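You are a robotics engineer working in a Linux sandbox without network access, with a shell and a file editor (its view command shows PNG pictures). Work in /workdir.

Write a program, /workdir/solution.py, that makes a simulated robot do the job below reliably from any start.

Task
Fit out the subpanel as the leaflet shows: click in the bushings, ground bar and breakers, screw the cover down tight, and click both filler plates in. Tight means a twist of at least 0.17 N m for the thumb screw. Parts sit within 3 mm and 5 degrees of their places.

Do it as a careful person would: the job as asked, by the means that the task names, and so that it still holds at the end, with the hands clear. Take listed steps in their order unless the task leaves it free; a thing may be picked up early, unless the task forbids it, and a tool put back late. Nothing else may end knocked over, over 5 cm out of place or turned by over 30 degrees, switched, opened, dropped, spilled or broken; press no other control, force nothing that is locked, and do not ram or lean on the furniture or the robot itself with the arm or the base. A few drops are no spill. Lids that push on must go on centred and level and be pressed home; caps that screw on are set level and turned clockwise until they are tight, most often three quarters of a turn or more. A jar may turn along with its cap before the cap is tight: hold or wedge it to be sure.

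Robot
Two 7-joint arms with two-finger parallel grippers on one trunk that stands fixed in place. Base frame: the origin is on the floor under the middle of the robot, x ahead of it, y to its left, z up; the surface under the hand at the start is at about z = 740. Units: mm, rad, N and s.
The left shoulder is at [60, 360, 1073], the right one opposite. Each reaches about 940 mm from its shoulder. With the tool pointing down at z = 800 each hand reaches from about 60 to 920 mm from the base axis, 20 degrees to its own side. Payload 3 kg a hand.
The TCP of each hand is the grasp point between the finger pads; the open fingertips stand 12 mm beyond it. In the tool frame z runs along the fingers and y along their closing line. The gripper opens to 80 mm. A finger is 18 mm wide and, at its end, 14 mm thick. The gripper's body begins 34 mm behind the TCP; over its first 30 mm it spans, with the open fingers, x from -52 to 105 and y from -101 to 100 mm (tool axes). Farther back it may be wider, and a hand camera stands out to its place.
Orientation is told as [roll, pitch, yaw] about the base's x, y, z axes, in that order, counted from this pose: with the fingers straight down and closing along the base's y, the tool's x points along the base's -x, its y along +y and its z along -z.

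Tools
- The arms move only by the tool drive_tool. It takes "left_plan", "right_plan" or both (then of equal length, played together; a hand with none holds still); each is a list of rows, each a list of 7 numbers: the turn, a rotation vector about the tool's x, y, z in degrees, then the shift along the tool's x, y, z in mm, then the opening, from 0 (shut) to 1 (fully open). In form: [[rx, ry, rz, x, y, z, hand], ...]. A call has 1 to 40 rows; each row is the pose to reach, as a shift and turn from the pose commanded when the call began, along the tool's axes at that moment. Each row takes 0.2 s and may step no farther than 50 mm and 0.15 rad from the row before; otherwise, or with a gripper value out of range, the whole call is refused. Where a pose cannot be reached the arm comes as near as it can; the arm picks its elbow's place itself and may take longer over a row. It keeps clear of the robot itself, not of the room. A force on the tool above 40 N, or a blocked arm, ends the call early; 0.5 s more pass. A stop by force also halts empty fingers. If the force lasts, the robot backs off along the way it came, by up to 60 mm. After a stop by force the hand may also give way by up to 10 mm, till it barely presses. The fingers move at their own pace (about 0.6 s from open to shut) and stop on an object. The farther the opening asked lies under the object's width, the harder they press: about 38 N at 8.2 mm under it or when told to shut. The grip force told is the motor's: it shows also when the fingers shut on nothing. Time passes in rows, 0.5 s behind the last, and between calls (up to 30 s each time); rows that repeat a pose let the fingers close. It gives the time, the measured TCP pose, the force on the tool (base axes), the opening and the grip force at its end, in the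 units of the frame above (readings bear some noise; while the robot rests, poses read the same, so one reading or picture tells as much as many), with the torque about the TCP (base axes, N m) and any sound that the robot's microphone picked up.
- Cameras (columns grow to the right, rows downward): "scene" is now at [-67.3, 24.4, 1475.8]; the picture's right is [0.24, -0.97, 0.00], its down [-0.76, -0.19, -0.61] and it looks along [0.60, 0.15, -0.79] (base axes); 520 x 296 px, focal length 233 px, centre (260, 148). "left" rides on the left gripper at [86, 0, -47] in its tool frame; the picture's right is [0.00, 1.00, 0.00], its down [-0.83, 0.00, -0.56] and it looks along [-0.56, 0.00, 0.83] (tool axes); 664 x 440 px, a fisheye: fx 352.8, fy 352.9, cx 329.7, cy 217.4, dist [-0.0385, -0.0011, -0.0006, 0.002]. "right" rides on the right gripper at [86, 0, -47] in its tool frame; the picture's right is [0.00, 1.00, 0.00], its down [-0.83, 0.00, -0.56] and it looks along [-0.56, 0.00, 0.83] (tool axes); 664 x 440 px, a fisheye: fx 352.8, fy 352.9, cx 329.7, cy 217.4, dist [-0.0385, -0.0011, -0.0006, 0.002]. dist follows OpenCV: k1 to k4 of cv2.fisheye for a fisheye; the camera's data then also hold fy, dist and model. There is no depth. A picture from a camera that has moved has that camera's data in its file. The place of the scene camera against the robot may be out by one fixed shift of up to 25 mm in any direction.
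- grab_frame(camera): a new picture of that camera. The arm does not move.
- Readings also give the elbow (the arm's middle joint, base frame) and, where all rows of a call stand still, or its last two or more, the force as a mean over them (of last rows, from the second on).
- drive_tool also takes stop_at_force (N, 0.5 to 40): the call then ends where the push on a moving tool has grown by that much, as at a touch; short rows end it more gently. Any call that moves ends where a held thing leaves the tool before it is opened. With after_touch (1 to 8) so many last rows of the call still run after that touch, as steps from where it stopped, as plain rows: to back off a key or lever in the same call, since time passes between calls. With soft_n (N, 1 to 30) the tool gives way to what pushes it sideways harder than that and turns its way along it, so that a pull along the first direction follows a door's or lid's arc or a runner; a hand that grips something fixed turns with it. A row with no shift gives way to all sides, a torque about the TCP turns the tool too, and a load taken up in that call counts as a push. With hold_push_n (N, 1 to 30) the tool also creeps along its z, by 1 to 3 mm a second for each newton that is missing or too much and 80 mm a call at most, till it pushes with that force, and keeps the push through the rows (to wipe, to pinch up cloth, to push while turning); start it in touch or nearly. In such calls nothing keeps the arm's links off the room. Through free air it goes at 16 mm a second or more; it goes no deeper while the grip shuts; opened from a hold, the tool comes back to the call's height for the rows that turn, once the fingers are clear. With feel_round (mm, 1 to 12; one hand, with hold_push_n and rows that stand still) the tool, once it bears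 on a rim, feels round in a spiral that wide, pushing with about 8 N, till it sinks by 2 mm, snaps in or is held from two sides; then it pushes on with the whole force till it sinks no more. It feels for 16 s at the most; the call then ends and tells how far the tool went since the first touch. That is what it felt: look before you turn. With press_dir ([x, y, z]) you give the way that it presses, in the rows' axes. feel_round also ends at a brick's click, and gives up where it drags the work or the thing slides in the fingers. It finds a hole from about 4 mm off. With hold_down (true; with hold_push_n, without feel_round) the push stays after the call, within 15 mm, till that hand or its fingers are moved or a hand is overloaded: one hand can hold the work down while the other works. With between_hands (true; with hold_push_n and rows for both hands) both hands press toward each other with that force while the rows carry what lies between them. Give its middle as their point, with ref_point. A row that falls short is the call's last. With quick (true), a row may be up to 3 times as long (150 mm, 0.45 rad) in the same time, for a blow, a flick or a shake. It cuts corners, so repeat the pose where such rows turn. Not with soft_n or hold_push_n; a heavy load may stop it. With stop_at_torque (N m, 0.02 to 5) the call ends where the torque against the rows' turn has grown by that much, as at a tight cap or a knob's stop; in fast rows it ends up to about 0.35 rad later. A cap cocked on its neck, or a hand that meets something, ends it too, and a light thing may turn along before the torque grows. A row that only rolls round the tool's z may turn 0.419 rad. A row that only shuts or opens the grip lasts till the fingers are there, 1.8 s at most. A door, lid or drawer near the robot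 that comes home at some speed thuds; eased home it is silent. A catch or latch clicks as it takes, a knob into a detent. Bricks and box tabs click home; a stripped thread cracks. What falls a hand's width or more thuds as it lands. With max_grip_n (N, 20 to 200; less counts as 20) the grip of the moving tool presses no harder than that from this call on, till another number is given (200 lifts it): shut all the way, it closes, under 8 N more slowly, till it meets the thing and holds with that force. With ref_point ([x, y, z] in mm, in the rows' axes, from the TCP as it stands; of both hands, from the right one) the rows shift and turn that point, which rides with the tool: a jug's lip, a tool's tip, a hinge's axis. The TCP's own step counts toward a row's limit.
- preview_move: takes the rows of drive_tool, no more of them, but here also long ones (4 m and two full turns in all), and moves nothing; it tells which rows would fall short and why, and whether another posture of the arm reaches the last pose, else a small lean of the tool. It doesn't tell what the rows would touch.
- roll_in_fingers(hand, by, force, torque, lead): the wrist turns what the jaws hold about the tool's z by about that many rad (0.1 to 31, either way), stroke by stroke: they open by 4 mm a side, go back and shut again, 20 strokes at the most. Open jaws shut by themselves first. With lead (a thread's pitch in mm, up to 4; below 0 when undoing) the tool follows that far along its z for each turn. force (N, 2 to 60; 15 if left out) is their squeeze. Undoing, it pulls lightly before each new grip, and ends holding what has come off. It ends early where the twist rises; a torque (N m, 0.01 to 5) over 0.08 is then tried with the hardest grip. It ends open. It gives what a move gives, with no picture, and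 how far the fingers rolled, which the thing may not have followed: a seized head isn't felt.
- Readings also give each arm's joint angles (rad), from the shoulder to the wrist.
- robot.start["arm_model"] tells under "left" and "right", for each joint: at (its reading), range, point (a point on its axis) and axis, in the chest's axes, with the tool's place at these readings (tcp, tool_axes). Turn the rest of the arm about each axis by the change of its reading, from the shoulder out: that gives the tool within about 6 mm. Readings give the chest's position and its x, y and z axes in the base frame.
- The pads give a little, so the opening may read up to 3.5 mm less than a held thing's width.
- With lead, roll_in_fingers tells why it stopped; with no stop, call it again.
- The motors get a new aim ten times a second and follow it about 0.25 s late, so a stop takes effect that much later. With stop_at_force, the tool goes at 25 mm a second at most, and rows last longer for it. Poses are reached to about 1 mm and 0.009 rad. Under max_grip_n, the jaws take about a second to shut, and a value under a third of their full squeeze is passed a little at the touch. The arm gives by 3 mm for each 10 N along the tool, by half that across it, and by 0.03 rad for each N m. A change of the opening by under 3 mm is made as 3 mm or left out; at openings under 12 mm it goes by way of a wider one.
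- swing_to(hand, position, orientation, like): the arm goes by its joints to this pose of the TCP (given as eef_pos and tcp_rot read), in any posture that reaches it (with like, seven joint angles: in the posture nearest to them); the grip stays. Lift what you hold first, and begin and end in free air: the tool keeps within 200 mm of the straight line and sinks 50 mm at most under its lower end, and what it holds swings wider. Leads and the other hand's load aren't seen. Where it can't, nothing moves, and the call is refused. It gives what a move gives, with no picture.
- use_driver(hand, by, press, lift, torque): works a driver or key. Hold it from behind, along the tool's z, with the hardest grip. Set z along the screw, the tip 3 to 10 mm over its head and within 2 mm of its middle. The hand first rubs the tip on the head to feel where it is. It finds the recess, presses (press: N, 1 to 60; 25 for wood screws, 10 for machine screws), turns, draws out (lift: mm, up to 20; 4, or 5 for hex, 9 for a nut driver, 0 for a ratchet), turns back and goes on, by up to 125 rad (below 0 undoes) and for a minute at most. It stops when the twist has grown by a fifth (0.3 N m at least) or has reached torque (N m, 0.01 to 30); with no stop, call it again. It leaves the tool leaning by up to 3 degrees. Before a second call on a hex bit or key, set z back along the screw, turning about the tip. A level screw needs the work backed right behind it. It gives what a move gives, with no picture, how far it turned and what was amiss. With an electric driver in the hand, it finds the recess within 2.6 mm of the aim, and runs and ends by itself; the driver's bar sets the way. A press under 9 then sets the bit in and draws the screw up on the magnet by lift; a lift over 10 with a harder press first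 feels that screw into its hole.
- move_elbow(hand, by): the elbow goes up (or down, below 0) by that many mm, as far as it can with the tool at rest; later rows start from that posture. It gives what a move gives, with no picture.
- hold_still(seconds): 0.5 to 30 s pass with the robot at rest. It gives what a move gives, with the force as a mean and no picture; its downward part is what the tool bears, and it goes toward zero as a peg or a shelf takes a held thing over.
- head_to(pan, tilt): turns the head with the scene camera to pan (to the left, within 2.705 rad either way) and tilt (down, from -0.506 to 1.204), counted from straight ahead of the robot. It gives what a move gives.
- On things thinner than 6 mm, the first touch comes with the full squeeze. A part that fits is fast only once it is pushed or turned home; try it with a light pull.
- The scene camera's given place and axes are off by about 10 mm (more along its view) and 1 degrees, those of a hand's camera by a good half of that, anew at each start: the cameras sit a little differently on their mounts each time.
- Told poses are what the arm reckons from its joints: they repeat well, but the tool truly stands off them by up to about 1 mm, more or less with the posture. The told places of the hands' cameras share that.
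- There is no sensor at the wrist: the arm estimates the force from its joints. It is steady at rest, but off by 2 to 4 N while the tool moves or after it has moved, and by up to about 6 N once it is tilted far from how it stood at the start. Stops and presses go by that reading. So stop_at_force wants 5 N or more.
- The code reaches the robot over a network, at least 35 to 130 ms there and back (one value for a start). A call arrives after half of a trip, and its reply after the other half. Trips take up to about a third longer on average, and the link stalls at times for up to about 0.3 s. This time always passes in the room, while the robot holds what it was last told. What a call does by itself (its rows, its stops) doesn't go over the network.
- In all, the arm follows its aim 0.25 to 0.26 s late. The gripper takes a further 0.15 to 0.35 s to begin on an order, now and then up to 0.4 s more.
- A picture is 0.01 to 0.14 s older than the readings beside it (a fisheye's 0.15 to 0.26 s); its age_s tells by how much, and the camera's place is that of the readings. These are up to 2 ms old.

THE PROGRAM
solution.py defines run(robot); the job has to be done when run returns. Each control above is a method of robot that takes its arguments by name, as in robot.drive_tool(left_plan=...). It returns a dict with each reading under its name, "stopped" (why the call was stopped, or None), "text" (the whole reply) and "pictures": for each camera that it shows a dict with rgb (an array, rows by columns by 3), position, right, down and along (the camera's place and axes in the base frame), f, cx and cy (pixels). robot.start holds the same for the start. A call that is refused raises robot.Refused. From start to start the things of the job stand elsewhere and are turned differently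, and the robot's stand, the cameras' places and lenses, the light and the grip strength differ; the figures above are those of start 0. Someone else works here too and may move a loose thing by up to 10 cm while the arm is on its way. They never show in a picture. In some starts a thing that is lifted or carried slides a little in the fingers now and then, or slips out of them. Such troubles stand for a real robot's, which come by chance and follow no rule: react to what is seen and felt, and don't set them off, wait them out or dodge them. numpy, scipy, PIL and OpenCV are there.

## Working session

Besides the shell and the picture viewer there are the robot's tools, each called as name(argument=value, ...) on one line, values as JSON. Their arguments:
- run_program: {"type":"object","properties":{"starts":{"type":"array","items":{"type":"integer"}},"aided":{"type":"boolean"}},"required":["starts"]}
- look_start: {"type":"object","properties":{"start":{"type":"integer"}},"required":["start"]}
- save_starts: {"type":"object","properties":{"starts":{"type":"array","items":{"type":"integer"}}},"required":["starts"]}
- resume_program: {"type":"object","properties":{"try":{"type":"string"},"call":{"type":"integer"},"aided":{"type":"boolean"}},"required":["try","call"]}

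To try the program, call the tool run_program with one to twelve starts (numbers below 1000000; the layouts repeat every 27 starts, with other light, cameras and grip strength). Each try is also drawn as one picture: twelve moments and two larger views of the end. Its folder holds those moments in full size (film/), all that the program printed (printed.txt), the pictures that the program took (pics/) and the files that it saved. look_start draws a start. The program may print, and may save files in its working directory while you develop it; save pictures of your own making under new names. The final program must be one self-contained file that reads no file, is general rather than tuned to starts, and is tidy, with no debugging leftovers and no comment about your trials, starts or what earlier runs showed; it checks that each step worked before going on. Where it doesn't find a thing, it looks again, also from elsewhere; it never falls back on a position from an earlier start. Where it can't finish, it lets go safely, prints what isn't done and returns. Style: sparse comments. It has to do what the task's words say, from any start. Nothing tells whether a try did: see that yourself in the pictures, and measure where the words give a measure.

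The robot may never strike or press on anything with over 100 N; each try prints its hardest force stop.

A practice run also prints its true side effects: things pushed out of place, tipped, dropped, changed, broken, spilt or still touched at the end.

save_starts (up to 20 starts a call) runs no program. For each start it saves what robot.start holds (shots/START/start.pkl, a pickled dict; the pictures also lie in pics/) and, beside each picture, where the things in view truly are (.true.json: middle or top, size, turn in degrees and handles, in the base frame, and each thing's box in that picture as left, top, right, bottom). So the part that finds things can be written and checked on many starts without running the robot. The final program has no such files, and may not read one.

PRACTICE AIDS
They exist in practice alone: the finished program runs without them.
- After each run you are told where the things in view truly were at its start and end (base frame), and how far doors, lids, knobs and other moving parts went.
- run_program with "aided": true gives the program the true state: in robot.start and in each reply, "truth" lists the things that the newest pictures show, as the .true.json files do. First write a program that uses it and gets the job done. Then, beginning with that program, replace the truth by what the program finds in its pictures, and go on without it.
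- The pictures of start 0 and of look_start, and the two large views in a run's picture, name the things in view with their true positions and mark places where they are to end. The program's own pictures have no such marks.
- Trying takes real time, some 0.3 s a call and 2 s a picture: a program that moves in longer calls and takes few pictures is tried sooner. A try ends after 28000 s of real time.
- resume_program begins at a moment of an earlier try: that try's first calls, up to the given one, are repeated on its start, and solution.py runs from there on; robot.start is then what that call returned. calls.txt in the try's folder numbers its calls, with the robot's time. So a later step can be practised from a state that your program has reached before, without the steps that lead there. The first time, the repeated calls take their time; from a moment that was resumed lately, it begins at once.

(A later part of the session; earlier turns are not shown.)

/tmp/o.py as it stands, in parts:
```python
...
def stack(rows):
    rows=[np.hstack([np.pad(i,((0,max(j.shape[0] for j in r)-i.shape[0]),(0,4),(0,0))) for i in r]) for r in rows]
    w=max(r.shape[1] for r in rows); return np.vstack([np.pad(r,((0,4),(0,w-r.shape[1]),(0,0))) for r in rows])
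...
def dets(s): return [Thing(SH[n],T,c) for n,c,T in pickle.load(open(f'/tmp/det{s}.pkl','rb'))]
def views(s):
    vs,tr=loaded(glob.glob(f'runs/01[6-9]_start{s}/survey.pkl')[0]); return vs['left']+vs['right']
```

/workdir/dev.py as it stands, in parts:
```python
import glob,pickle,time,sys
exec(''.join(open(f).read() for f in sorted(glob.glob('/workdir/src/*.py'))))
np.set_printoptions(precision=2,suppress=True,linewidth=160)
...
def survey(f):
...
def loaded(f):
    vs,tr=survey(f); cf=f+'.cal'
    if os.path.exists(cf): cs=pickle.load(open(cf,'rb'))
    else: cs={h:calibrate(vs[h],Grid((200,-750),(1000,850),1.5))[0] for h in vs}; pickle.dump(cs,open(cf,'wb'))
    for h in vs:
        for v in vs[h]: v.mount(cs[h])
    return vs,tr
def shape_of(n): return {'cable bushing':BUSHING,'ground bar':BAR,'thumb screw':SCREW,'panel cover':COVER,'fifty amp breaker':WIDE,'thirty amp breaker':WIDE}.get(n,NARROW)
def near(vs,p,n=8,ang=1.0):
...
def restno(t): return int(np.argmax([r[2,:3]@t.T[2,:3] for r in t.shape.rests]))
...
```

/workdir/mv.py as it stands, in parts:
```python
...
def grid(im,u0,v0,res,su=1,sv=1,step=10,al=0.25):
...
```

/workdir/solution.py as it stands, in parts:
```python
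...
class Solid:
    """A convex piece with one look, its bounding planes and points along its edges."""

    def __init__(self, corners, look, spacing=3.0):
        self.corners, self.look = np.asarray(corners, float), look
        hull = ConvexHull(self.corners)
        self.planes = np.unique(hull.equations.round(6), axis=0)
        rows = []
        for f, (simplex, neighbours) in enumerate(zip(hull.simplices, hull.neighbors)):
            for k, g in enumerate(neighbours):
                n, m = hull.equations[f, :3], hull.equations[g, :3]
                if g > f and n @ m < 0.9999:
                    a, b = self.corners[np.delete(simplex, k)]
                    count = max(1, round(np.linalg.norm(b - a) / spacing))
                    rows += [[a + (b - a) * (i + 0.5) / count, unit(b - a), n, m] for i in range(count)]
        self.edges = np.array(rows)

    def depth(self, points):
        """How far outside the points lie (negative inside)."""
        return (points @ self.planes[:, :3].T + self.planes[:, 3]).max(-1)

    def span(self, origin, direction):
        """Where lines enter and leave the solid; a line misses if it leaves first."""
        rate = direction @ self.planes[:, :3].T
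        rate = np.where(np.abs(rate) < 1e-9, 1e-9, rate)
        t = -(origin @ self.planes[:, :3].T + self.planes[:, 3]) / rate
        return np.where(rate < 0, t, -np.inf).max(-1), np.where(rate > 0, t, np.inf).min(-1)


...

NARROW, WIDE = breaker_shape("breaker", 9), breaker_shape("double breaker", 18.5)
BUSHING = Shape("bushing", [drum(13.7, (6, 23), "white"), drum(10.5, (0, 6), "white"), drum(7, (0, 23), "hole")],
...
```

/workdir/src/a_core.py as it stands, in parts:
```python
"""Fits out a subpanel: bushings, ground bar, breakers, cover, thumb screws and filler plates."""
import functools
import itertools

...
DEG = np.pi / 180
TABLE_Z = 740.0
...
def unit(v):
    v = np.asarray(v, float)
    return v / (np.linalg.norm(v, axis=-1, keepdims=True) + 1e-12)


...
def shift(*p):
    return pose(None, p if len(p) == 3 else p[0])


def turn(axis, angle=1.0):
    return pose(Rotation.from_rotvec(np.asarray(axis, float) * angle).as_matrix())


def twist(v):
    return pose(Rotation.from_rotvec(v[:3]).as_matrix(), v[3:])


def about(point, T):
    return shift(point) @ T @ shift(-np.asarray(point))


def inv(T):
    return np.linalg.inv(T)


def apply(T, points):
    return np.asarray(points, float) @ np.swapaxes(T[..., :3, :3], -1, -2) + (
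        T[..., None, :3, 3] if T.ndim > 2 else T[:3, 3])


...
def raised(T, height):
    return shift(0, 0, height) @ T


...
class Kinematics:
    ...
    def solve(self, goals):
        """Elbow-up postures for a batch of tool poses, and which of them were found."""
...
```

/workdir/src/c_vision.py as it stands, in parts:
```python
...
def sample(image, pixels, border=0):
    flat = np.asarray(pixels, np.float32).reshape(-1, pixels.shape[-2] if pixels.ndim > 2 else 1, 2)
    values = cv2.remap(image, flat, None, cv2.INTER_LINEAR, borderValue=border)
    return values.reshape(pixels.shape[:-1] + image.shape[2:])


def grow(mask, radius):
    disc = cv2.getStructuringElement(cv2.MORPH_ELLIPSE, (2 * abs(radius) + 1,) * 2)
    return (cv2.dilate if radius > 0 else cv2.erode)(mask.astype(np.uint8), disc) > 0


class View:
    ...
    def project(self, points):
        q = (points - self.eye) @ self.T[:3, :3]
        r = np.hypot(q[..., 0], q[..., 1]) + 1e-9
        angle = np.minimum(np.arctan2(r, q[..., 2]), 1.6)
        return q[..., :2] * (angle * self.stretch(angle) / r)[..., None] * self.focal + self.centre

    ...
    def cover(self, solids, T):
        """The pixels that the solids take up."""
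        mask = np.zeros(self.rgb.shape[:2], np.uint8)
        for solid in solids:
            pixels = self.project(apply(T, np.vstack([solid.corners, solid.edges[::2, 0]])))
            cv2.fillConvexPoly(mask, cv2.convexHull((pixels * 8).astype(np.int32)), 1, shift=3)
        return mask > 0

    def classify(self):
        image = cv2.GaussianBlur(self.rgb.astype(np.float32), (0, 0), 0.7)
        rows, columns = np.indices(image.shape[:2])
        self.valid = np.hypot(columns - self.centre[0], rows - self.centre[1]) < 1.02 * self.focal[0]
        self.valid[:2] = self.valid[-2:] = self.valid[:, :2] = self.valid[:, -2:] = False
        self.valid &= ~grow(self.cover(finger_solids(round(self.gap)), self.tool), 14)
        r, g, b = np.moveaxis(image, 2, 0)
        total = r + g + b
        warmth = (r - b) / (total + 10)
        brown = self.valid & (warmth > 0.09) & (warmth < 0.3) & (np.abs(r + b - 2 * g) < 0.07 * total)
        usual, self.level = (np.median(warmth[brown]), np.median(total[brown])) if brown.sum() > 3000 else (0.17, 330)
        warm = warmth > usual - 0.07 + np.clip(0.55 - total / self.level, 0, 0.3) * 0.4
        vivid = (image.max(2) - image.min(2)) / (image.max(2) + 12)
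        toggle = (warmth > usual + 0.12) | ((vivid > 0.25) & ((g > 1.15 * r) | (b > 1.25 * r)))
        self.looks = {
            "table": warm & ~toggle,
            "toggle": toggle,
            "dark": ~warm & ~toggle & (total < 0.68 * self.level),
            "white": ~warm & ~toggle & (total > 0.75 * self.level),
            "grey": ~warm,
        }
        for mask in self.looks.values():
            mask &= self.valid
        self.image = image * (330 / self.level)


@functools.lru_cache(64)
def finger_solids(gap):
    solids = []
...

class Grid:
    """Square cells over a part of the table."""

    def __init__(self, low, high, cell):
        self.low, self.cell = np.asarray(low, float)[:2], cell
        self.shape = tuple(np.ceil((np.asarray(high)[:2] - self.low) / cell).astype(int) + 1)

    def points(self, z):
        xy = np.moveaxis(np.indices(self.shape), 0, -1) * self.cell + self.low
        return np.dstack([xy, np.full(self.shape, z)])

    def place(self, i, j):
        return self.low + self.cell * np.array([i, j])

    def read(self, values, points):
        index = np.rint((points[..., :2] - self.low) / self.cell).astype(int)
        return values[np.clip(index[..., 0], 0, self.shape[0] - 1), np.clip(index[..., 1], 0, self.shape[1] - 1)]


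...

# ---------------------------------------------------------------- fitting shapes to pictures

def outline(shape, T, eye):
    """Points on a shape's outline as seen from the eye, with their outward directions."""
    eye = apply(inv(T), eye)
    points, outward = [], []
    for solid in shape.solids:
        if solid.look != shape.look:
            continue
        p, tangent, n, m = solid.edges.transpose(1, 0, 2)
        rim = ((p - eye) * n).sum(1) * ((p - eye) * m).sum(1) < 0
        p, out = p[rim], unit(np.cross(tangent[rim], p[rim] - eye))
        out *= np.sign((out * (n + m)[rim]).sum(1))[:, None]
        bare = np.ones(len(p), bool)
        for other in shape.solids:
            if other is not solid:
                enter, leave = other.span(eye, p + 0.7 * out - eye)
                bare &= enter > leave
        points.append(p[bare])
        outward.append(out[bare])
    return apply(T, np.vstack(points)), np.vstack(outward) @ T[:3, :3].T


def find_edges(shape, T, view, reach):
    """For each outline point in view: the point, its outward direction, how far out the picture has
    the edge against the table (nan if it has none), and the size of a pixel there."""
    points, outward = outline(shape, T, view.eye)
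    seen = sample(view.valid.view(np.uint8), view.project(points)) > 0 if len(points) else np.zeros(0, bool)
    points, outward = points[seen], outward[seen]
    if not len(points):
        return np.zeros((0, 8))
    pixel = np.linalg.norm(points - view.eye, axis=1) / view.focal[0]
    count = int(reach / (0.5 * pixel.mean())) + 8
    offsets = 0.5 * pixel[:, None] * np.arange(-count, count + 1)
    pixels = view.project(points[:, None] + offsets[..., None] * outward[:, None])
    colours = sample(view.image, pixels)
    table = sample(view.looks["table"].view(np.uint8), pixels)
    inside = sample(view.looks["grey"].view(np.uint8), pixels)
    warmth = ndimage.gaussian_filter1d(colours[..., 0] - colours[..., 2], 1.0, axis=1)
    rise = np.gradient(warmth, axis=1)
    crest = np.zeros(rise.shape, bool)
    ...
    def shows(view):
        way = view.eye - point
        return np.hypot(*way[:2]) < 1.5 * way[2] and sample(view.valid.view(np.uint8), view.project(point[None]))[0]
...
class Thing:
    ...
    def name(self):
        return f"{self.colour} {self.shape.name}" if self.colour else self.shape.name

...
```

View /tmp/a.png

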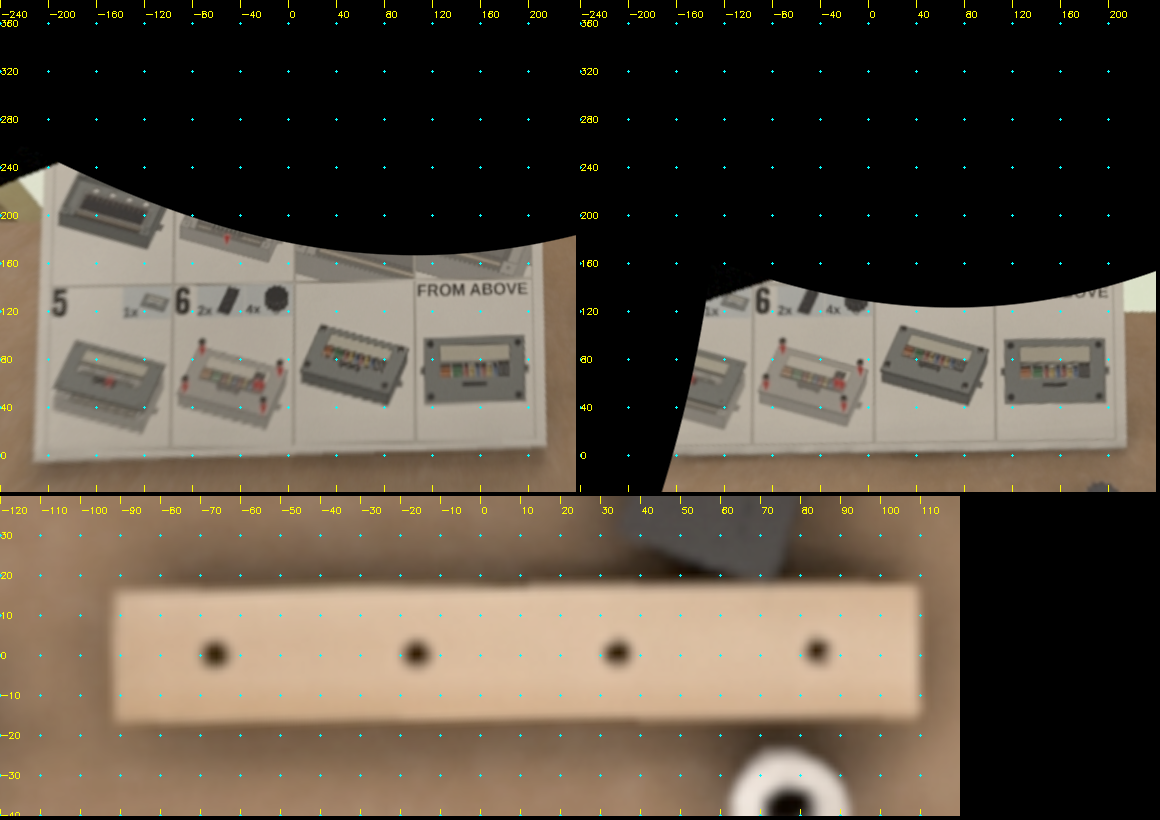

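```bash
cd /workdir && cp -r src old/src_v1 && cat > src/b_models.py <<'E'


# ---------------------------------------------------------------- shapes

class Solid:
    """A convex piece with one look, its bounding planes and points along its edges."""

    def __init__(self, corners, look, spacing=3.0, facing=None):
        self.corners, self.look, self.facing = np.asarray(corners, float), look, facing
        hull = ConvexHull(self.corners)
        self.faces = self.corners[hull.simplices]
        self.planes = np.unique(hull.equations.round(6), axis=0)
        rows = []
        for f, (simplex, neighbours) in enumerate(zip(hull.simplices, hull.neighbors)):
            for k, g in enumerate(neighbours):
                n, m = hull.equations[f, :3], hull.equations[g, :3]
                if g > f and n @ m < 0.9999:
                    a, b = self.corners[np.delete(simplex, k)]
                    count = max(1, round(np.linalg.norm(b - a) / spacing))
                    rows += [[a + (b - a) * (i + 0.5) / count, unit(b - a), n, m] for i in range(count)]
        self.edges = np.array(rows)

    def depth(self, points):
        """How far outside the points lie (negative inside)."""
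        return (points @ self.planes[:, :3].T + self.planes[:, 3]).max(-1)

    def span(self, origin, direction):
        """Where lines enter and leave the solid; a line misses if it leaves first."""
        rate = direction @ self.planes[:, :3].T
        rate = np.where(np.abs(rate) < 1e-9, 1e-9, rate)
        t = -(origin @ self.planes[:, :3].T + self.planes[:, 3]) / rate
        return np.where(rate < 0, t, -np.inf).max(-1), np.where(rate > 0, t, np.inf).min(-1)

    def skin(self, spacing):
        """The corners, and points about that far apart on the faces."""
        points = []
        for a, b, c in self.faces:
            n = int(2 * max(np.linalg.norm(e) for e in (a - b, b - c, c - a)) / spacing) + 1
            points += [a + (b - a) * i / n + (c - a) * j / n for i in range(n + 1) for j in range(n + 1 - i)]
        points = np.array(points)
        return np.vstack([self.corners, points[np.unique(np.rint(points / spacing), axis=0, return_index=True)[1]]])


def both(size):
    return (-size, size) if np.isscalar(size) else size


def slab(x, y, z, look="dark", **options):
    return Solid(list(itertools.product(both(x), both(y), both(z))), look, **options)


def drum(radius, z, look="dark", x=0.0, sides=24):
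    ring = np.arange(sides) * 2 * np.pi / sides
    return Solid([(x + radius * np.cos(a), radius * np.sin(a), h) for a in ring for h in z], look)


def circle(radius, x, y, z, count=12):
    """Points and tangents along a round mark on a top face."""
    return [((x + radius * np.cos(a), y + radius * np.sin(a), z), (-np.sin(a), np.cos(a), 0))
            for a in np.arange(count) * 2 * np.pi / count]


@dataclasses.dataclass(eq=False)
class Shape:
    name: str
    look: str
    solids: list
    rests: list = ()       # turns that lay it down in other ways than upright
    count: int = 1
    symmetry: int = 1      # like positions in a turn about z
    pinches: list = ()     # where jaws can close on it: middle, closing line, width
    marks: list = ()       # edges of colour on faces that look along z
    flips: list = ()       # turns that keep the outline, but move the badge
    badge: tuple = ()      # points, the way they face, and a measure of their colour

    def __post_init__(self):
        self.corners = np.vstack([s.corners for s in self.solids])
        self.middle = (self.corners.min(0) + self.corners.max(0)) / 2
        self.radius = np.linalg.norm(self.corners - self.middle, axis=1).max()
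        self.round = self.symmetry > 2
        self.alike = np.array([turn(Z, 2 * np.pi * k / self.symmetry) for k in range(self.symmetry)])
        self.marks = np.array(self.marks, float).reshape(-1, 2, 3)
        self.rests = [self.settled(R @ shift(-self.middle), 0) for R in (np.eye(4), *self.rests)]

    def settled(self, T, z):
        return raised(T, z - apply(T, self.corners)[:, 2].min())

    def depth(self, points):
        return np.min([s.depth(points) for s in self.solids], axis=0)

    def shown(self, T):
        """The solids whose look can be relied on; bare metal mirrors the table, except on top."""
        return [s for s in self.solids if s.look != "mirror" and (s.facing is None or T[2, :3] @ s.facing > 0.6)]

    @functools.cached_property
    def skin(self):
        return np.vstack([s.skin(max(5.0, self.radius / 12)) for s in self.solids])


def chroma(colours):
    return 1 - colours.min(-1) / (colours.max(-1) + 12)


def greenness(colours):
    return colours @ [-3, 3, 0] / (colours.sum(-1) + 30)


def coolness(colours):
    return colours @ [-3, 0, 3] / (colours.sum(-1) + 30)


def breaker_shape(name, half, count):
    solids = [slab(half, 38, (0, 41)), slab(half, 21, (41, 53)), slab(half - 2.5, 4.5, (53, 66), "toggle")]
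    pinches = [((0, 0, 48), Y, 42)] + [((0, y, 20.5), Z, 41) for y in (-32, 32)]
    pinches += [((0, y, z), X, 2 * half) for y, z in ((0, 40), (0, 25), (-25, 30), (25, 30))]
    label = np.array([(x * (half - 4), y, 53.3) for x in (-1, 0, 1) for y in (-18, -15, -12, -9)])
    rests = [turn(Y, 90 * DEG), turn(Y, -90 * DEG), turn(X, 90 * DEG), turn(X, -90 * DEG)]
    return Shape(name, "dark", solids, rests, count, pinches=pinches, flips=[turn(Z, np.pi)], badge=(label, Z, chroma))


def bar_shape():
    screws = np.arange(-45, 46, 15)
    solids = [slab(55, 5, (0, 14), "mirror"), *(drum(3.5, (14, 16), "mirror", x, 8) for x in screws),
              slab(55, 5, (13.5, 14), "pale", facing=Z), slab(55, 5, (0, 0.5), "pale", facing=-Z),
              slab(55, (4.5, 5), (0, 14), "pale", facing=Y), slab(55, (-5, -4.5), (0, 14), "pale", facing=-Y)]
    pinches = [((x, 0, 8), Y, 10) for x in screws[::3]] + [((x, 0, 8), Z, 16) for x in screws]
    return Shape("ground bar", "pale", solids, [turn(X, 90 * DEG), turn(X, np.pi)], 1, 2, pinches,
                 marks=[mark for x in screws for mark in circle(3.5, x, 0, 16.01, 8)],
                 flips=[about((0, 0, 7), turn(X, np.pi))],
                 badge=(np.array([(x, 0, 16.01) for x in screws]), None, greenness))


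CORNERS = [(-144, 83), (144, -83), (144, 83), (-144, -83)]
KNOCKOUTS = [(x, 71) for x in (-90, -30, 30, 90)]
SLOTS = np.arange(12) * 19 - 104.5


def box_shape():
    marks = [((x + 9.5, y, 27), Y) for x in SLOTS[[1, 3, 4, 5, 6, 7, 8, 9]] for y in (-52.5, -51, -49.5, -48)]
    marks += [mark for x, y in KNOCKOUTS for mark in circle(11, x, y, 10.5, 16)]
    marks += [mark for x, y in CORNERS for mark in circle(3.5, x, y, 69.01)]
    return Shape("box", "grey", [slab(160, 100, (0, 69), "grey", spacing=6)], marks=marks)


NARROW, WIDE = breaker_shape("breaker", 9, 6), breaker_shape("double breaker", 18.5, 2)
BAR, BOX = bar_shape(), box_shape()
BUSHING = Shape("bushing", "pale", [drum(13.7, (6, 23), "pale"), drum(10.5, (0, 6), "pale"), drum(7, (0, 23), "hole")],
                [turn(X, np.pi), turn(X, 90 * DEG)], 4, 24, [((0, 0, 15), X, 27.4)])
SCREW = Shape("thumb screw", "dark", [drum(12, (18, 30)), drum(7, (14, 18), "grey", sides=12),
                                      drum(2.5, (0, 14), "grey", sides=8)],
              [turn(X, np.pi), turn(X, 90 * DEG)], 4, 24, [((0, 0, 24), X, 24)],
              flips=[about((0, 0, 24), turn(Y, np.pi))],
              badge=(np.array([(0, 0, z) for z in (5, 8, 11, 14, 16)]), None, coolness))
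FILLER = Shape("filler plate", "dark", [slab(9, 24, (5.5, 7.5)), slab(8.5, 21, (0, 5.5)), slab(2.5, 12, (7.5, 21.5))],
               [turn(Y, 115 * DEG), turn(Y, 85 * DEG), turn(Y, np.pi)], 2, 2,
               [((0, 0, 15), Y, 24), ((0, 0, 15), X, 5), ((0, 0, 5), Y, 48), ((0, 0, 5), X, 18)])
COVER = Shape("cover", "grey", [slab(164, 104, (0, 10), "grey", spacing=6), slab(114.5, 22, (0, 10), "hole", spacing=9),
                                slab(40, (-51, -37), (10, 38))],
              pinches=[((0, -44, 30), Y, 14)], marks=[mark for x, y in CORNERS for mark in circle(3.5, x, y, 10.01)])
PARTS = [WIDE, NARROW, BAR, BUSHING, SCREW, FILLER]


class Thing:
    def __init__(self, shape, T, colour=None, share=1.0):
        self.shape, self.T, self.colour, self.share = shape, T, colour, share

    @property
    def middle(self):
        return apply(self.T, self.shape.middle)

    @property
    def name(self):
        return f"{self.colour} {self.shape.name}" if self.colour else self.shape.name

    def depth(self, points):
        return self.shape.depth(apply(inv(self.T), points))

    def overlaps(self, other, by=3.0):
        if np.linalg.norm(self.middle - other.middle) > self.shape.radius + other.shape.radius:
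            return False
        return any(b.depth(apply(a.T, np.vstack([a.shape.skin, a.shape.middle]))).min() < -by
                   for a, b in ((self, other), (other, self)))


# The hand in its tool frame: body, the block behind it, camera, camera stalk and wrist.
HAND = [Solid([(x * half, y * 101, z) for x in (-1, 1) for y in (-1, 1) for half, z in ((21, -34), (27, -60), (27, -110))],
              "hand"),
        slab((-52, -20), 17, (-82, -44)), slab((78, 110), 16, (-82, -47)),
        Solid([(x, y, z + dz) for x, z in ((26, -94), (80, -70)) for y in (-12, 12) for dz in (-12, 12)], "hand"),
        drum(45, (-170, -100), sides=12)]


@functools.lru_cache(None)
def finger_solids(gap):
    solids = []
    for side in (1, -1):
        for sections in (((12, 9, 14), (-6, 9, 14)), ((-6, 9, 14), (-20, 10.5, 26), (-40, 10.5, 26))):
            solids.append(Solid([(x * half, side * (gap / 2 + y), z) for z, half, thick in sections
                                 for x in (-1, 1) for y in (0, thick)], "finger", 10))
    return solids
E
python - <<'E'
s=open('/workdir/src/a_core.py').read()
s=s.replace("import functools\n","import dataclasses\nimport functools\n")
open('/workdir/src/a_core.py','w').write(s)
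s=open('/workdir/src/c_vision.py').read()
a=s.index("@functools.lru_cache(64)\ndef finger_solids"); b=s.index("class Grid:")
s=s[:a]+s[b:]
s=s.replace('''            "white": ~warm & ~toggle & (total > 0.75 * self.level),
''','''            "pale": ~warm & ((total > 0.7 * self.level) & ~toggle | (g > 1.1 * r) & (g > 1.1 * b)),
''')
s=s[:s.index("# ---------------------------------------------------------------- fitting shapes")]
s+='''# ---------------------------------------------------------------- fitting shapes to pictures

def hidden_by(solids, eye, points):
    """Which points lie behind the solids as seen from the eye."""
    hidden = np.zeros(len(points), bool)
    for solid in solids:
        enter, leave = solid.span(eye, points - eye)
        hidden |= enter < np.minimum(leave, 1)
    return hidden


def outline(shape, T, eye):
    """Points on a shape's outline and on its marks as seen from the eye, the directions across them,
    and which of them are marks."""
    eye = apply(inv(T), eye)
    solids = shape.shown(T)
    p, tangent = shape.marks.transpose(1, 0, 2)
    seen = unit(eye - p)[:, 2] > 0.35
    if shape is BOX:
        rim = p + (eye - p) * ((69 - p[:, 2]) / (eye[2] - p[:, 2]))[:, None]
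        seen &= (np.abs(rim[:, :2]) < (155, 95)).all(1)
    points, across = [p[seen]], [unit(np.cross(tangent, p - eye))[seen]]
    for solid in solids:
        if solid.look != shape.look:
            continue
        p, tangent, n, m = solid.edges.transpose(1, 0, 2)
        rim = ((p - eye) * n).sum(1) * ((p - eye) * m).sum(1) < 0
        p, out = p[rim], unit(np.cross(tangent[rim], p[rim] - eye))
        out *= np.sign((out * (n + m)[rim]).sum(1))[:, None]
        bare = ~hidden_by([s for s in solids if s is not solid], eye, eye + 2 * (p + 0.7 * out - eye))
        points.append(p[bare])
        across.append(out[bare])
    points = np.vstack(points)
    return apply(T, points), np.vstack(across) @ T[:3, :3].T, np.arange(len(points)) < seen.sum()


def find_edges(shape, T, view, reach, taken):
    """For each point of the outline: the point, the direction across, how far that way the picture has
    the edge (nan if it has none), the size of a pixel there, and whether anything is in the way."""
    points, across, mark = outline(shape, T, view.eye)
    if len(points):
        seen = (sample(view.valid.view(np.uint8), view.project(points)) > 0) & (~mark | (reach <= 4))
        points, across, mark = points[seen], across[seen], mark[seen]
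    if not len(points):
        return np.zeros((0, 9))
    pixel = np.linalg.norm(points - view.eye, axis=1) / view.focal[0]
    count = int(reach / (0.5 * pixel.mean())) + 8
    offsets = 0.5 * pixel[:, None] * np.arange(-count, count + 1)
    pixels = view.project(points[:, None] + offsets[..., None] * across[:, None])
    change = np.gradient(ndimage.gaussian_filter1d(sample(view.image, pixels), 1.0, axis=1), axis=1)
    rise = np.where(mark[:, None], np.linalg.norm(change, axis=2) / 3, change[..., 0] - change[..., 2])
    table = sample(view.looks["table"].view(np.uint8), pixels) > 0
    inside = sample(view.looks["grey"].view(np.uint8), pixels) > 0
    covered = sample(taken[view].view(np.uint8), pixels)[:, count] > 0
    crest = np.zeros(rise.shape, bool)
    crest[:, 5:-5] = ((rise[:, 5:-5] >= rise[:, 4:-6]) & (rise[:, 5:-5] > rise[:, 6:-4])
                      & (mark[:, None] | table[:, 10:] & inside[:, :-10]))
    merit = rise * crest / (1 + (offsets / (reach + pixel[:, None])) ** 2)
    k, rows = np.clip(merit.argmax(1), 1, 2 * count - 1), np.arange(len(points))
    a, b, c = rise[rows, k - 1], rise[rows, k], rise[rows, k + 1]
    found = offsets[rows, k] + 0.25 * pixel * (a - c) / np.minimum(a - 2 * b + c, -1e-6)
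    return np.c_[points, across, np.where(crest[rows, k] & (b > 1.0) & ~covered, found, np.nan), pixel, covered]


PLANAR, LEVEL, FREE = np.eye(6)[:, 2:5], np.eye(6)[:, 2:], np.eye(6)


def fit(shape, T, taken, freedom=PLANAR, reaches=(6, 3, 1.5)):
    """Moves a shape till its outline lies on the edges in the views, which map to the pixels that other
    things take up. Returns the pose and the share of the outline that then lies on an edge."""
    share = 0.0
    for reach in reaches:
        rows = np.vstack([np.zeros((0, 9))] + [find_edges(shape, T, view, reach, taken) for view in taken])
        good = rows[np.isfinite(rows[:, 6])]
        if len(good) < 8:
            return T, 0.0
        middle, gap, pixel = apply(T, shape.middle), good[:, 6], good[:, 7]
        A = np.c_[np.cross(good[:, :3] - middle, good[:, 3:6]), good[:, 3:6]] @ freedom
        steady = freedom.T @ np.diag([shape.radius ** 2] * 3 + [1] * 3) @ freedom * (8 if shape.round else 1)
        A, steady = np.c_[A, pixel], np.pad(steady * 0.3, (0, 1)) + np.diag([0] * len(steady) + [30])
        step = np.zeros(A.shape[1])
        for scale in (1, 0.7, 0.5, 0.35, 0.35):
            weight = 1 / (1 + ((gap - A @ step) / (scale * max(reach * 0.6, 1.2))) ** 2) ** 2 / (0.3 + pixel) ** 2
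            step = np.linalg.solve(A.T @ (A * weight[:, None]) + steady, A.T @ (weight * gap))
        T = about(middle, twist(freedom @ step[:-1])) @ T
        share = np.sum(np.abs(gap - A @ step) < 0.5 + 0.7 * pixel) / np.sum(1 - 0.8 * rows[:, 8])
    return T, share


def agreement(shape, T, taken):
    """How much of the views a shape explains that nothing else does (mm² a view), which share
    of its pixels that is, and which share shows bare table."""
    sums = np.zeros(4)
    solids = shape.shown(T)
    main = [s for s in solids if s.look == shape.look]
    for view, other in taken.items():
        eye = apply(inv(T), view.eye)
        masks = {shape.look: view.cover(main, T)}
        for solid in solids:
            if solid.look != shape.look:
                mask = view.cover([solid], T)
                if solid.look != "hole" and hidden_by(main, eye, solid.corners).mean() > 0.7:
                    mask &= ~masks[shape.look]
                masks[shape.look] &= ~mask
                masks[solid.look] = mask | masks.get(solid.look, False)
        area = (np.linalg.norm(eye - shape.middle) / view.focal[0]) ** 2
        for look, mask in masks.items():
            if look != "hole":
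                at = np.flatnonzero(mask & view.valid)
                free = ~other.flat[at]
                stress = 3 if look == "toggle" else 1
                sums += area * stress * np.array([len(at), free.sum(), (view.looks[look].flat[at] & free).sum(),
                                                  (view.looks["table"].flat[at] & free).sum()])
    whole, free, new, bare = sums
    free = 0.75 * free + 0.25 * whole + 1e-6
    return (new - 2 * bare) / max(len(taken), 1), new / free, bare / free


def taken_by(things, views):
    """For each view, the pixels that the things take up."""
    taken = {view: np.zeros(view.valid.shape, bool) for view in views}
    for view, thing in itertools.product(views, things):
        way = thing.middle - view.eye
        if way @ view.T[:3, 2] > 0.2 * np.linalg.norm(way):
            taken[view] |= view.cover(thing.shape.solids, thing.T)
    return {view: grow(mask, 2) for view, mask in taken.items()}


def views_of(taken, thing, most=7):
    """The nearest of the views that look down on a thing and have much of it clear."""
    points, merit = apply(thing.T, thing.shape.skin[::5]), {}
    for view, other in taken.items():
        way = view.eye - thing.middle
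        if np.hypot(*way[:2]) < 1.5 * way[2]:
            clear = sample((view.valid & ~other).view(np.uint8), view.project(points)).mean()
            if clear > 0.3:
                merit[view] = clear / np.linalg.norm(way)
    return {view: taken[view] for view in sorted(merit, key=merit.get, reverse=True)[:most]}


def badge_score(shape, T, taken):
    """How strongly the views show the badge's colour where this pose puts it, and on how much ground."""
    points, facing, measure = shape.badge
    total = weights = 1e-9
    for view, other in taken.items():
        eye, pixels = apply(inv(T), view.eye), view.project(apply(T, points))
        weight = (sample((view.valid & ~other).view(np.uint8), pixels) > 0) * (300 / np.linalg.norm(eye)) ** 2
        weight *= ~hidden_by([s for s in shape.solids if s.look != "grey"], eye, points)
        if facing is not None:
            weight *= np.clip(unit(eye - points) @ facing - 0.15, 0, 1)
        total, weights = total + weight @ measure(sample(view.image, pixels)), weights + weight.sum()
    return total / weights, weights / len(points)


def toggle_colour(thing, views):
    """The name of a breaker's toggle colour, or None if too little of it shows."""
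    toggle = [s for s in thing.shape.solids if s.look == "toggle"]
    pixels = np.vstack([view.image[view.cover(toggle, thing.T) & grow(view.looks["toggle"], -1)] for view in views])
    if len(pixels) < 8:
        return None
    r, g, b = np.median(pixels / pixels.sum(1, keepdims=True), axis=0)
    if b > max(r, g):
        return "blue"
    if g > 1.15 * r:
        return "green"
    if thing.shape is WIDE:
        return "orange"
    return "red" if g - b < 0.35 * (r - b) else "yellow"


def inspect(thing, taken):
    """Settles what an outline leaves open: which way round a thing lies, and a breaker's colour."""
    shape = thing.shape
    if shape.round and abs(thing.T[2, 2]) < 0.9:
        thing.T = thing.T @ turn(Z, -np.arctan2(thing.T[2, 0], thing.T[2, 1]))
    foot = apply(thing.T, shape.corners)[:, 2].min()
    for flip in shape.flips:
        other = shape.settled(thing.T @ flip, foot)
        if abs(other[2, 3] - (thing.T @ flip)[2, 3]) < 2.5:
            (now, ground), (then, other_ground) = (badge_score(shape, T, taken) for T in (thing.T, other))
            if other_ground > 0.05 and then > (now + 0.02 if ground > 0.05 else 0.2):
                thing.T = other
            elif ground > 0.05 > other_ground and now < 0.05 and shape is BAR:
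                thing.T = other
    if shape in (NARROW, WIDE):
        thing.colour = toggle_colour(thing, taken) or thing.colour


# ---------------------------------------------------------------- finding things

def votes(views, points, masks):
    """For points in space: the weight of the views that show them (first mask), and the share with each
    further mask set."""
    sums = 0
    for view in views:
        way = view.eye - points
        steep = np.hypot(way[..., 0], way[..., 1]) < 1.5 * way[..., 2]
        layers = np.dstack(masks(view)).astype(np.float32)
        weight = steep * 300 / np.linalg.norm(way, axis=-1)
        sums = sums + sample(layers * layers[..., :1], view.project(points)) * weight[..., None]
    return sums[..., 0], *np.moveaxis(sums[..., 1:] / (sums[..., :1] + 0.2), -1, 0)


LEVELS = {"dark": (4, 13, 25, 45), "grey": (4, 13, 25, 45), "pale": (5, 9.5, 13.5, 21)}


@functools.lru_cache(None)
def templates(shape, cell):
    """For each way of resting: the poses at the origin, their sections at the levels, and the same with a rim."""
    n = int(shape.radius / cell) + 4
    cells = np.stack([Grid((-n * cell,) * 2, (n * cell,) * 2, cell).points(z) for z in LEVELS[shape.look]], axis=2)
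    sets = []
    for rest in shape.rests:
        points = apply(inv(rest), cells)
        depth = shape.depth(points)
        inside = (depth < 0).astype(np.float32)
        for solid in shape.solids:
            if solid.look in ("toggle", "hole"):
                inside[solid.depth(points) < 0.5] = 0
        rimmed = inside - np.float32(0.25) * ((depth > 0.7 * cell) & (depth < 2.2 * cell))
        yaws = np.arange(0, 360, 360 if shape.round and abs(rest[2, 2]) > 0.9 else 10 if shape.radius < 55 else 5)
        warps = [cv2.getRotationMatrix2D((n, n), float(yaw), 1) for yaw in yaws]
        sets.append(([turn(Z, yaw * DEG) @ rest for yaw in yaws],
                     *([cv2.warpAffine(layers, M, (2 * n + 1,) * 2) for M in warps] for layers in (inside, rimmed))))
    return n, sets


def candidates(shape, evidence, grid, window):
    """Resting poses, within a window of the grid, in which the shape fills what the views leave uncarved."""
    n, sets = templates(shape, grid.cell)
    rows, columns = window
    crop = np.pad(evidence, ((n, n), (n, n), (0, 0)))[rows.start:rows.stop + 2 * n, columns.start:columns.stop + 2 * n]
    found = []
    for poses, insides, rimmed in sets:
        volume = insides[0].sum()
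        if evidence[window].clip(0).sum() < 0.3 * volume:
            continue
        scores = np.array([cv2.matchTemplate(crop, kernel, cv2.TM_CCORR) for kernel in rimmed])
        least = (0.2 if shape is BAR else 0.4) * volume
        tops = (scores == ndimage.maximum_filter(scores, (5, 7, 7), mode="wrap")) & (scores > least)
        for k, i, j in np.argwhere(tops):
            if (crop[i:i + 2 * n + 1, j:j + 2 * n + 1] * insides[k]).sum() > 0.4 * least:
                T = shift(*grid.place(rows.start + i, columns.start + j), TABLE_Z) @ poses[k]
                found.append((scores[k, i, j], Thing(shape, T)))
    return found


def detect(views, grid, shapes, known, allowed=True):
    """The things of these shapes that rest on the grid's part of the table, besides the known ones."""
    taken = taken_by(known, views)
    options, things = [], []
    for look in sorted({shape.look for shape in shapes}):
        layers = []
        for z in LEVELS[look]:
            _, bare, alike = votes(views, grid.points(TABLE_Z + z),
                                   lambda view: (view.valid & ~taken[view], view.looks["table"], view.looks[look]))
            carved = (1.5 if look == "pale" else 3) * np.clip(2.5 * bare - 0.15, 0, 1)
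            layers.append(np.minimum(1, 2.2 * alike) * allowed - carved)
        evidence = np.dstack(layers).astype(np.float32)
        blobs = ndimage.label(grow(grow(evidence[..., :3].max(2) > 0.45, -1), 4))[0]
        for window, shape in itertools.product(ndimage.find_objects(blobs), shapes):
            options += candidates(shape, evidence, grid, window) if shape.look == look else []
    options.sort(key=lambda option: -option[0])
    while options:
        top, first = options[0]
        rivals = [c for c in options if c[0] > 0.45 * top
                  and np.linalg.norm((c[1].middle - first.middle)[:2]) < 0.6 * first.shape.radius][:16]
        options = [c for c in options if c not in rivals]
        seen_in = views_of(taken, first)
        merit, best = 0, None
        for _, thing in rivals if len(seen_in) > 1 else ():
            if agreement(thing.shape, thing.T, dict(list(seen_in.items())[:3]))[1] < 0.3:
                continue
            thing.T, thing.share = fit(thing.shape, thing.T, seen_in, reaches=(2.5 * grid.cell, 1.5 * grid.cell, 1.5))
            gain, new, bare = agreement(thing.shape, thing.T, seen_in)
            if DEBUG: print('   ', thing.name, thing.T[2, :3], thing.middle, round(thing.share, 2), round(gain), round(new, 2), round(bare, 2))
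            if thing.share > 0.3 and new > 0.45 and bare < 0.22 and gain * (0.3 + thing.share) > merit:
                if not any(thing.overlaps(other) for other in known + things):
                    merit, best = gain * (0.3 + thing.share), thing
        if best:
            things.append(best)
            taken = {view: mask | taken[view] for view, mask in taken_by([best], views).items()}
            options = [c for c in options if best.depth(c[1].middle) > 0]
    for thing in things:
        polish(thing, views, known + things)
    return things


def polish(thing, views, things):
    """Fits a thing again among its neighbours, and lets it lean or stand higher if the views insist."""
    near = [t for t in things if t is not thing and np.linalg.norm(t.middle - thing.middle) < t.shape.radius + 150]
    seen_in = views_of(taken_by(near, views), thing)
    if not seen_in:
        return
    thing.T, thing.share = fit(thing.shape, thing.T, seen_in, reaches=(3, 1.5))
    if thing.shape in PARTS and thing.share < 0.85:
        T, share = fit(thing.shape, thing.T, seen_in, FREE, (5, 4, 3, 2, 1.5))
        moved = apply(T, thing.shape.corners)[:, 2] - apply(thing.T, thing.shape.corners)[:, 2]
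        if share > thing.share + 0.12 and moved.max() > 2.5 and moved.min() > -2.5:
            thing.T, thing.share = T, share
    inspect(thing, seen_in)
DEBUG=0
'''
open('/workdir/src/c_vision.py','w').write(s)
E
sed -i '/^PARTS=/d' dev.py
python - <<'E'
s=open('/workdir/dev.py').read()
s=s.replace("exec(''.join(open(f).read() for f in sorted(glob.glob('/workdir/src/*.py'))))","exec(compile(''.join(open(f).read() for f in sorted(glob.glob('/workdir/src/*.py'))),'all.py','exec'))\nopen('/workdir/all.py','w').write(''.join(open(f).read() for f in sorted(glob.glob('/workdir/src/*.py'))))")
open('/workdir/dev.py','w').write(s)
E
cat > /tmp/d.py <<'E'
exec(open('/workdir/dev.py').read())
import collections
COL={'fifty':'orange','thirty':'green','twenty':'red','ground':'yellow','fifteen':'blue'}
for s in map(int,sys.argv[1:]):
    vs,tr=loaded(glob.glob(f'runs/01[6-9]_start{s}/survey.pkl')[0]); A=vs['left']+vs['right']
    t0=time.time(); big=detect(A,Grid((250,-400),(900,900),5),[BOX,COVER],[]); big=[max((t for t in big if t.shape is S),key=lambda t:t.share) for S in(BOX,COVER)]
    G=Grid((230,-640),(1000,640),2); _,bare=votes(A,G.points(TABLE_Z),lambda v:[v.valid,v.looks['table']]); hid=bare<0.3
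    for t in big: hid&=t.shape.solids[0].depth(apply(inv(t.T),G.points(745)))>0
    core=cv2.morphologyEx(np.pad(hid,20,mode='edge').astype(np.uint8),cv2.MORPH_OPEN,np.ones((55,55),np.uint8))[20:-20,20:-20]
    core=grow(grow(core,12)&hid,3)
    t1=time.time(); ps=detect(A,G,PARTS,big,~core); c=collections.Counter(t.shape.name for t in ps)
    print(s,round(t1-t0),round(time.time()-t1),[round(float(b.share),2) for b in big],[c[S.name] for S in PARTS],'fil',[(restno(t),round(float(t.share),2)) for t in ps if t.shape is FILLER],'scr',[restno(t) for t in ps if t.shape is SCREW],'bar',[(restno(t),round(float(t.share),2)) for t in ps if t.shape is BAR],''.join(sorted((t.colour or '?')[0] for t in ps if t.shape in(NARROW,WIDE))))
    for t in ps+big[1:]:
        m=min(tr,key=lambda u:np.linalg.norm(u['centre']-t.middle)); d=t.middle-m['centre']; hit=np.linalg.norm(d)<15
        bad=''
        if hit and t.shape in(NARROW,WIDE):
            if COL.get(m['name'].split()[0])!=t.colour: bad+=' COLOUR'
            ax=t.T[:3,0] if restno(t)==0 else t.T[:3,1]; dy=(np.arctan2(ax[1],ax[0])/DEG-m['yaw']+180)%360-180
            if '-v' in os.environ.get('V',''): bad+=f' yaw {dy:.0f} tilt {m["tilt"]}'
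        if hit and (np.linalg.norm(d)>3.5 or shape_of(m['name']) is not t.shape and t.shape is not FILLER) or t.share<0.5 or bad or max(r[2,:3]@t.T[2,:3] for r in t.shape.rests)<0.9999: print('  ',t.name,restno(t),t.middle.round(),t.T[2,:3],round(t.share,2),(m['name'][:12],d) if hit else '',bad)
    for m in tr:
        if min(np.linalg.norm(m['centre']-t.middle) for t in ps+big)>10: print('   MISSED',m['name'],m['centre'])
    pickle.dump([(t.shape.name,t.colour,t.T) for t in ps+big],open(f'/tmp/det{s}.pkl','wb'))
E
export OMP_NUM_THREADS=1 OPENBLAS_NUM_THREADS=1; (python -u /tmp/d.py 34 40 43 46 48 > /tmp/d1.txt 2>&1 &) ; V=-v python -u /tmp/d.py 44 > /tmp/d2.txt 2>&1;  python -u /tmp/d.py 39 50 51 53 >> /tmp/d2.txt 2>&1; sleep 15; cat /tmp/d1.txt /tmp/d2.txt
```

```text
34 7 30 [0.78, 0.98] [2, 6, 1, 4, 4, 2] fil [(0, 0.74), (0, 0.76)] scr [1, 0, 0, 0] bar [(0, 0.9)] bbgorryy
40 4 28 [0.84, 0.96] [2, 5, 2, 4, 4, 4] fil [(0, 0.99), (0, 0.95), (0, 0.49), (0, 0.42)] scr [0, 0, 0, 0] bar [(2, 0.34), (1, 0.51)] bbgorry
   ground bar 2 [859. 336. 745.] [ 0. -1. -0.] 0.34  
   filler plate 0 [746. 141. 751.] [0. 0. 1.] 0.49  
   filler plate 0 [744. 112. 751.] [0. 0. 1.] 0.42  
   MISSED ground fault breaker [743.0, 126.0, 773.0]
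43 5 30 [0.78, 0.94] [2, 6, 1, 4, 4, 2] fil [(0, 0.94), (0, 0.67)] scr [0, 0, 0, 0] bar [(1, 0.53)] bbgorryy
46 5 33 [0.83, 0.86] [2, 6, 1, 4, 3, 3] fil [(0, 0.94), (0, 0.89), (0, 0.46)] scr [1, 0, 0] bar [(0, 0.94)] bbgorryy
   filler plate 0 [ 630. -136.  751.] [0. 0. 1.] 0.46  
   MISSED thumb screw [615.0, -143.0, 755.0]
48 4 31 [0.79, 0.96] [2, 6, 3, 4, 2, 2] fil [(0, 0.82), (0, 0.71)] scr [0, 0] bar [(2, 0.33), (2, 0.37), (2, 0.33)] bbgorryy
   ground bar 2 [863. 392. 745.] [ 0. -1. -0.] 0.33  
   ground bar 2 [719. 199. 745.] [ 0. -1. -0.] 0.37 ('ground bar', array([0.26, 0.41, 0.  ])) 
   ground bar 2 [865.  73. 745.] [ 0. -1. -0.] 0.33  
   MISSED thumb screw [891.0, -77.0, 752.0]
44 4 30 [0.81, 0.89] [2, 6, 1, 4, 4, 2] fil [(0, 0.96), (0, 0.77)] scr [0, 0, 0, 0] bar [(1, 0.52)] bbgorryy
   green double breaker 2 [ 464. -116.  758.] [1. 0. 0.] 0.84 ('thirty amp b', array([ 0.73,  1.04, -0.5 ]))  yaw -107 tilt 90
   yellow breaker 2 [ 620. -126.  749.] [1. 0. 0.] 0.55 ('ground fault', array([ 0.31, -0.62, -1.  ]))  yaw -125 tilt 92
   red breaker 2 [ 366. -270.  749.] [1. 0. 0.] 0.87 ('twenty amp b', array([0.05, 1.  , 0.  ]))  yaw -109 tilt 90
   blue breaker 1 [ 548. -300.  749.] [-1.  0.  0.] 0.83 ('fifteen amp ', array([ 0.07, -0.25,  0.  ]))  yaw 72 tilt 90
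   blue breaker 1 [ 664. -212.  749.] [-1. -0.  0.] 0.88 ('fifteen amp ', array([0.1 , 1.46, 0.  ]))  yaw 71 tilt 90
   red breaker 2 [ 712. -441.  749.] [1. 0. 0.] 0.95 ('twenty amp b', array([ 0.19, -0.19,  0.  ]))  yaw -109 tilt 90
   orange double breaker 0 [ 659. -311.  773.] [0. 0. 1.] 0.76 ('fifty amp br', array([0.25, 0.98, 0.  ]))  yaw 1 tilt 0
   yellow breaker 0 [ 542. -221.  773.] [0. 0. 1.] 0.84 ('ground fault', array([0.5 , 0.36, 0.  ]))  yaw 0 tilt 0
39 5 30 [0.79, 0.89] [2, 6, 1, 4, 4, 2] fil [(0, 0.95), (0, 0.88)] scr [0, 0, 0, 0] bar [(1, 0.39)] bbgorryy
   ground bar 1 [719.  10. 745.] [0. 1. 0.] 0.39  
50 3 28 [0.78, 0.91] [2, 6, 1, 4, 4, 2] fil [(0, 0.97), (0, 0.86)] scr [2, 0, 0, 0] bar [(1, 0.6)] bbgorryy
51 5 29 [0.78, 0.98] [2, 6, 1, 4, 4, 2] fil [(0, 0.63), (0, 0.91)] scr [1, 0, 0, 0] bar [(1, 0.45)] bbgorryy
   ground bar 1 [753. 123. 745.] [0. 1. 0.] 0.45 ('ground bar', array([2.04, 0.61, 0.  ])) 
53 4 29 [0.76, 0.96] [2, 6, 1, 4, 4, 2] fil [(0, 0.92), (0, 0.8)] scr [0, 0, 0, 0] bar [(1, 0.46)] bbgorryy
   ground bar 1 [746. 288. 745.] [0. 1. 0.] 0.46 ('ground bar', array([-0.07,  1.08,  0.  ])) 
   thumb screw 0 [ 800. -175.  759.] [ 0.02 -0.01  1.  ] 0.95 ('thumb screw', array([ 0.04, -0.12, -1.88])) 
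```

```bash
cd /workdir && export OMP_NUM_THREADS=1 OPENBLAS_NUM_THREADS=1; cat > /tmp/e.py <<'E'
exec(open('/tmp/o.py').read())
DEBUG=int(os.environ.get('D',1)); rows=[]
for a in sys.argv[1:]:
    s,xy=a.split(':'); p=np.array([*map(float,xy.split(',')),752.]); A=views(s)
    known=[t for t in dets(s) if np.linalg.norm((t.middle-p)[:2])>35]
    print(a); ps=detect(A,Grid(p-60,p+60,2),PARTS,known); print([(t.name,restno(t),t.middle.round(1),round(float(t.share),2)) for t in ps])
    row=[]; tk=taken_by(known,A)
    for v in views_of(tk,Thing(BUSHING,shift(*p[:2],740)),3):
        c=v.project(p[None])[0]; r=int(62*v.focal[0]/np.linalg.norm(v.eye-p)); sc=105/r
        cl=np.zeros_like(v.rgb)
        for k,col in(('table',(120,80,40)),('grey',(90,90,160)),('dark',(0,0,0)),('pale',(255,255,255)),('toggle',(255,0,255))): cl[v.looks[k]]=col
        cl[tk[v]]=cl[tk[v]]//2+np.array([0,60,0],np.uint8)
        for k,src in enumerate(((255*(v.rgb/255.)**0.7).astype(np.uint8),cl)):
            im=cv2.resize(cv2.getRectSubPix(src,(2*r,2*r),tuple(map(float,c))),(210,210),interpolation=cv2.INTER_CUBIC)
            for t in ps if k==0 else ():
                e=find_edges(t.shape,t.T,v,1.5,tk)
                for q,g in zip(v.project(e[:,:3]),e[:,6]): cv2.circle(im,tuple(((q-c)*sc+105).astype(int)),0,(0,255,0) if abs(g)<1.2 else (255,0,0) if np.isnan(g) else (0,0,255),-1)
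            row.append(im[::-1,::-1,::-1])
    rows.append(row)
cv2.imwrite('/tmp/a.png',stack(rows))
E
python /tmp/e.py 40:743,126 48:891,-77 46:615,-143 51:751,122 48:750,73 | cut -c1-150 | awk '!s[$0]++' | head -50
```

```text
40:743,126
    filler plate [-1.    0.    0.09] [757.5  146.97 749.42] 0.17 -173 0.58 0.39
    filler plate [-0.  0. -1.] [747.54 155.9  750.75] 0.27 90 0.65 0.27
    filler plate [-0.  0. -1.] [747.54 155.9  750.75] 0.27 91 0.65 0.27
    thumb screw [0. 1. 0.] [747.87 150.24 752.  ] 0.29 266 0.76 0.15
    filler plate [0. 0. 1.] [745.68 141.36 750.75] 0.51 482 0.79 0.12
    filler plate [0. 0. 1.] [745.68 141.36 750.75] 0.51 485 0.79 0.12
    filler plate [-1.    0.    0.09] [755.61 110.95 749.42] 0.17 -332 0.41 0.46
    filler plate [-0.  0. -1.] [744.52  98.75 750.75] 0.14 -245 0.46 0.38
    filler plate [-0.  0. -1.] [744.52  98.75 750.75] 0.14 -249 0.46 0.39
    filler plate [-1.    0.    0.09] [742.05 112.77 749.42] 0.32 235 0.65 0.11
    filler plate [0. 0. 1.] [743.74 112.32 750.75] 0.42 233 0.62 0.1
    filler plate [0. 0. 1.] [743.74 112.32 750.75] 0.42 231 0.62 0.1
    thumb screw [0. 1. 0.] [745.21 106.09 752.  ] 0.3 191 0.69 0.16
    filler plate [-0.91  0.   -0.42] [742.64 112.22 746.81] 0.27 162 0.57 0.15
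[('filler plate', 0, array([746.1, 141.4, 750.8]), 0.49), ('filler plate', 0, array([743.7, 112.4, 750.8]), 0.41)]
48:891,-77
    thumb screw [0. 1. 0.] [891.86 -77.19 752.  ] 0.72 194 0.78 0.22
    thumb screw [ 0.  0. -1.] [901.42 -75.95 755.  ] 0.4 12 0.61 0.29
    thumb screw [0. 1. 0.] [902.91 -70.16 752.  ] 0.42 16 0.58 0.28
    thumb screw [0. 1. 0.] [909.54 -76.71 752.  ] 0.59 -36 0.59 0.33
    thumb screw [0. 1. 0.] [904.93 -80.9  752.  ] 0.44 10 0.58 0.28
[('thumb screw', 2, array([891.9, -77.3, 752. ]), 0.73)]
46:615,-143
    filler plate [-1.    0.    0.09] [ 628.38 -147.69  749.42] 0.22 -145 0.54 0.37
    filler plate [-1.    0.    0.09] [ 627.19 -135.21  749.42] 0.19 238 0.65 0.11
    filler plate [-0.  0. -1.] [ 642.88 -141.44  750.75] 0.12 -291 0.4 0.42
    filler plate [-0.  0. -1.] [ 642.88 -141.44  750.75] 0.12 -298 0.4 0.42
    filler plate [-0.  0. -1.] [ 614.78 -145.53  750.75] 0.16 -307 0.48 0.45
    filler plate [-0.  0. -1.] [ 614.78 -145.53  750.75] 0.16 -299 0.48 0.44
    filler plate [-0.91  0.   -0.42] [ 629.4  -132.42  746.81] 0.35 248 0.59 0.04
    filler plate [0. 0. 1.] [ 630.15 -136.43  750.75] 0.4 243 0.61 0.06
[('filler plate', 0, array([ 630.2, -136.4,  750.8]), 0.46)]
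51:751,122
    ground bar [0. 0. 1.] [752.76 123.82 748.  ] 0.44 1061 0.96 0.02
    ground bar [ 0.  0. -1.] [752.9  123.78 748.  ] 0.32 908 0.92 0.06
    ground bar [0. 0. 1.] [752.76 123.82 748.  ] 0.44 1063 0.96 0.02
    ground bar [ 0.  0. -1.] [752.9  123.78 748.  ] 0.32 912 0.92 0.06
    ground bar [0. 1. 0.] [753.32 124.   745.  ] 0.38 1434 0.97 0.01
    ground bar [0. 1. 0.] [752.92 122.15 745.  ] 0.43 1414 0.96 0.01
[('ground bar', 1, array([753. , 122.6, 745. ]), 0.45)]
48:750,73
    filler plate [-0.  0. -1.] [751.76  78.83 750.75] 0.17 -486 0.44 0.52
    filler plate [-0.  0. -1.] [751.76  78.83 750.75] 0.17 -485 0.44 0.52
    thumb screw [0. 0. 1.] [750.73  74.67 755.  ] 0.81 219 0.77 0.18
[('thumb screw', 0, array([750.7,  74.7, 755. ]), 0.81)]
```

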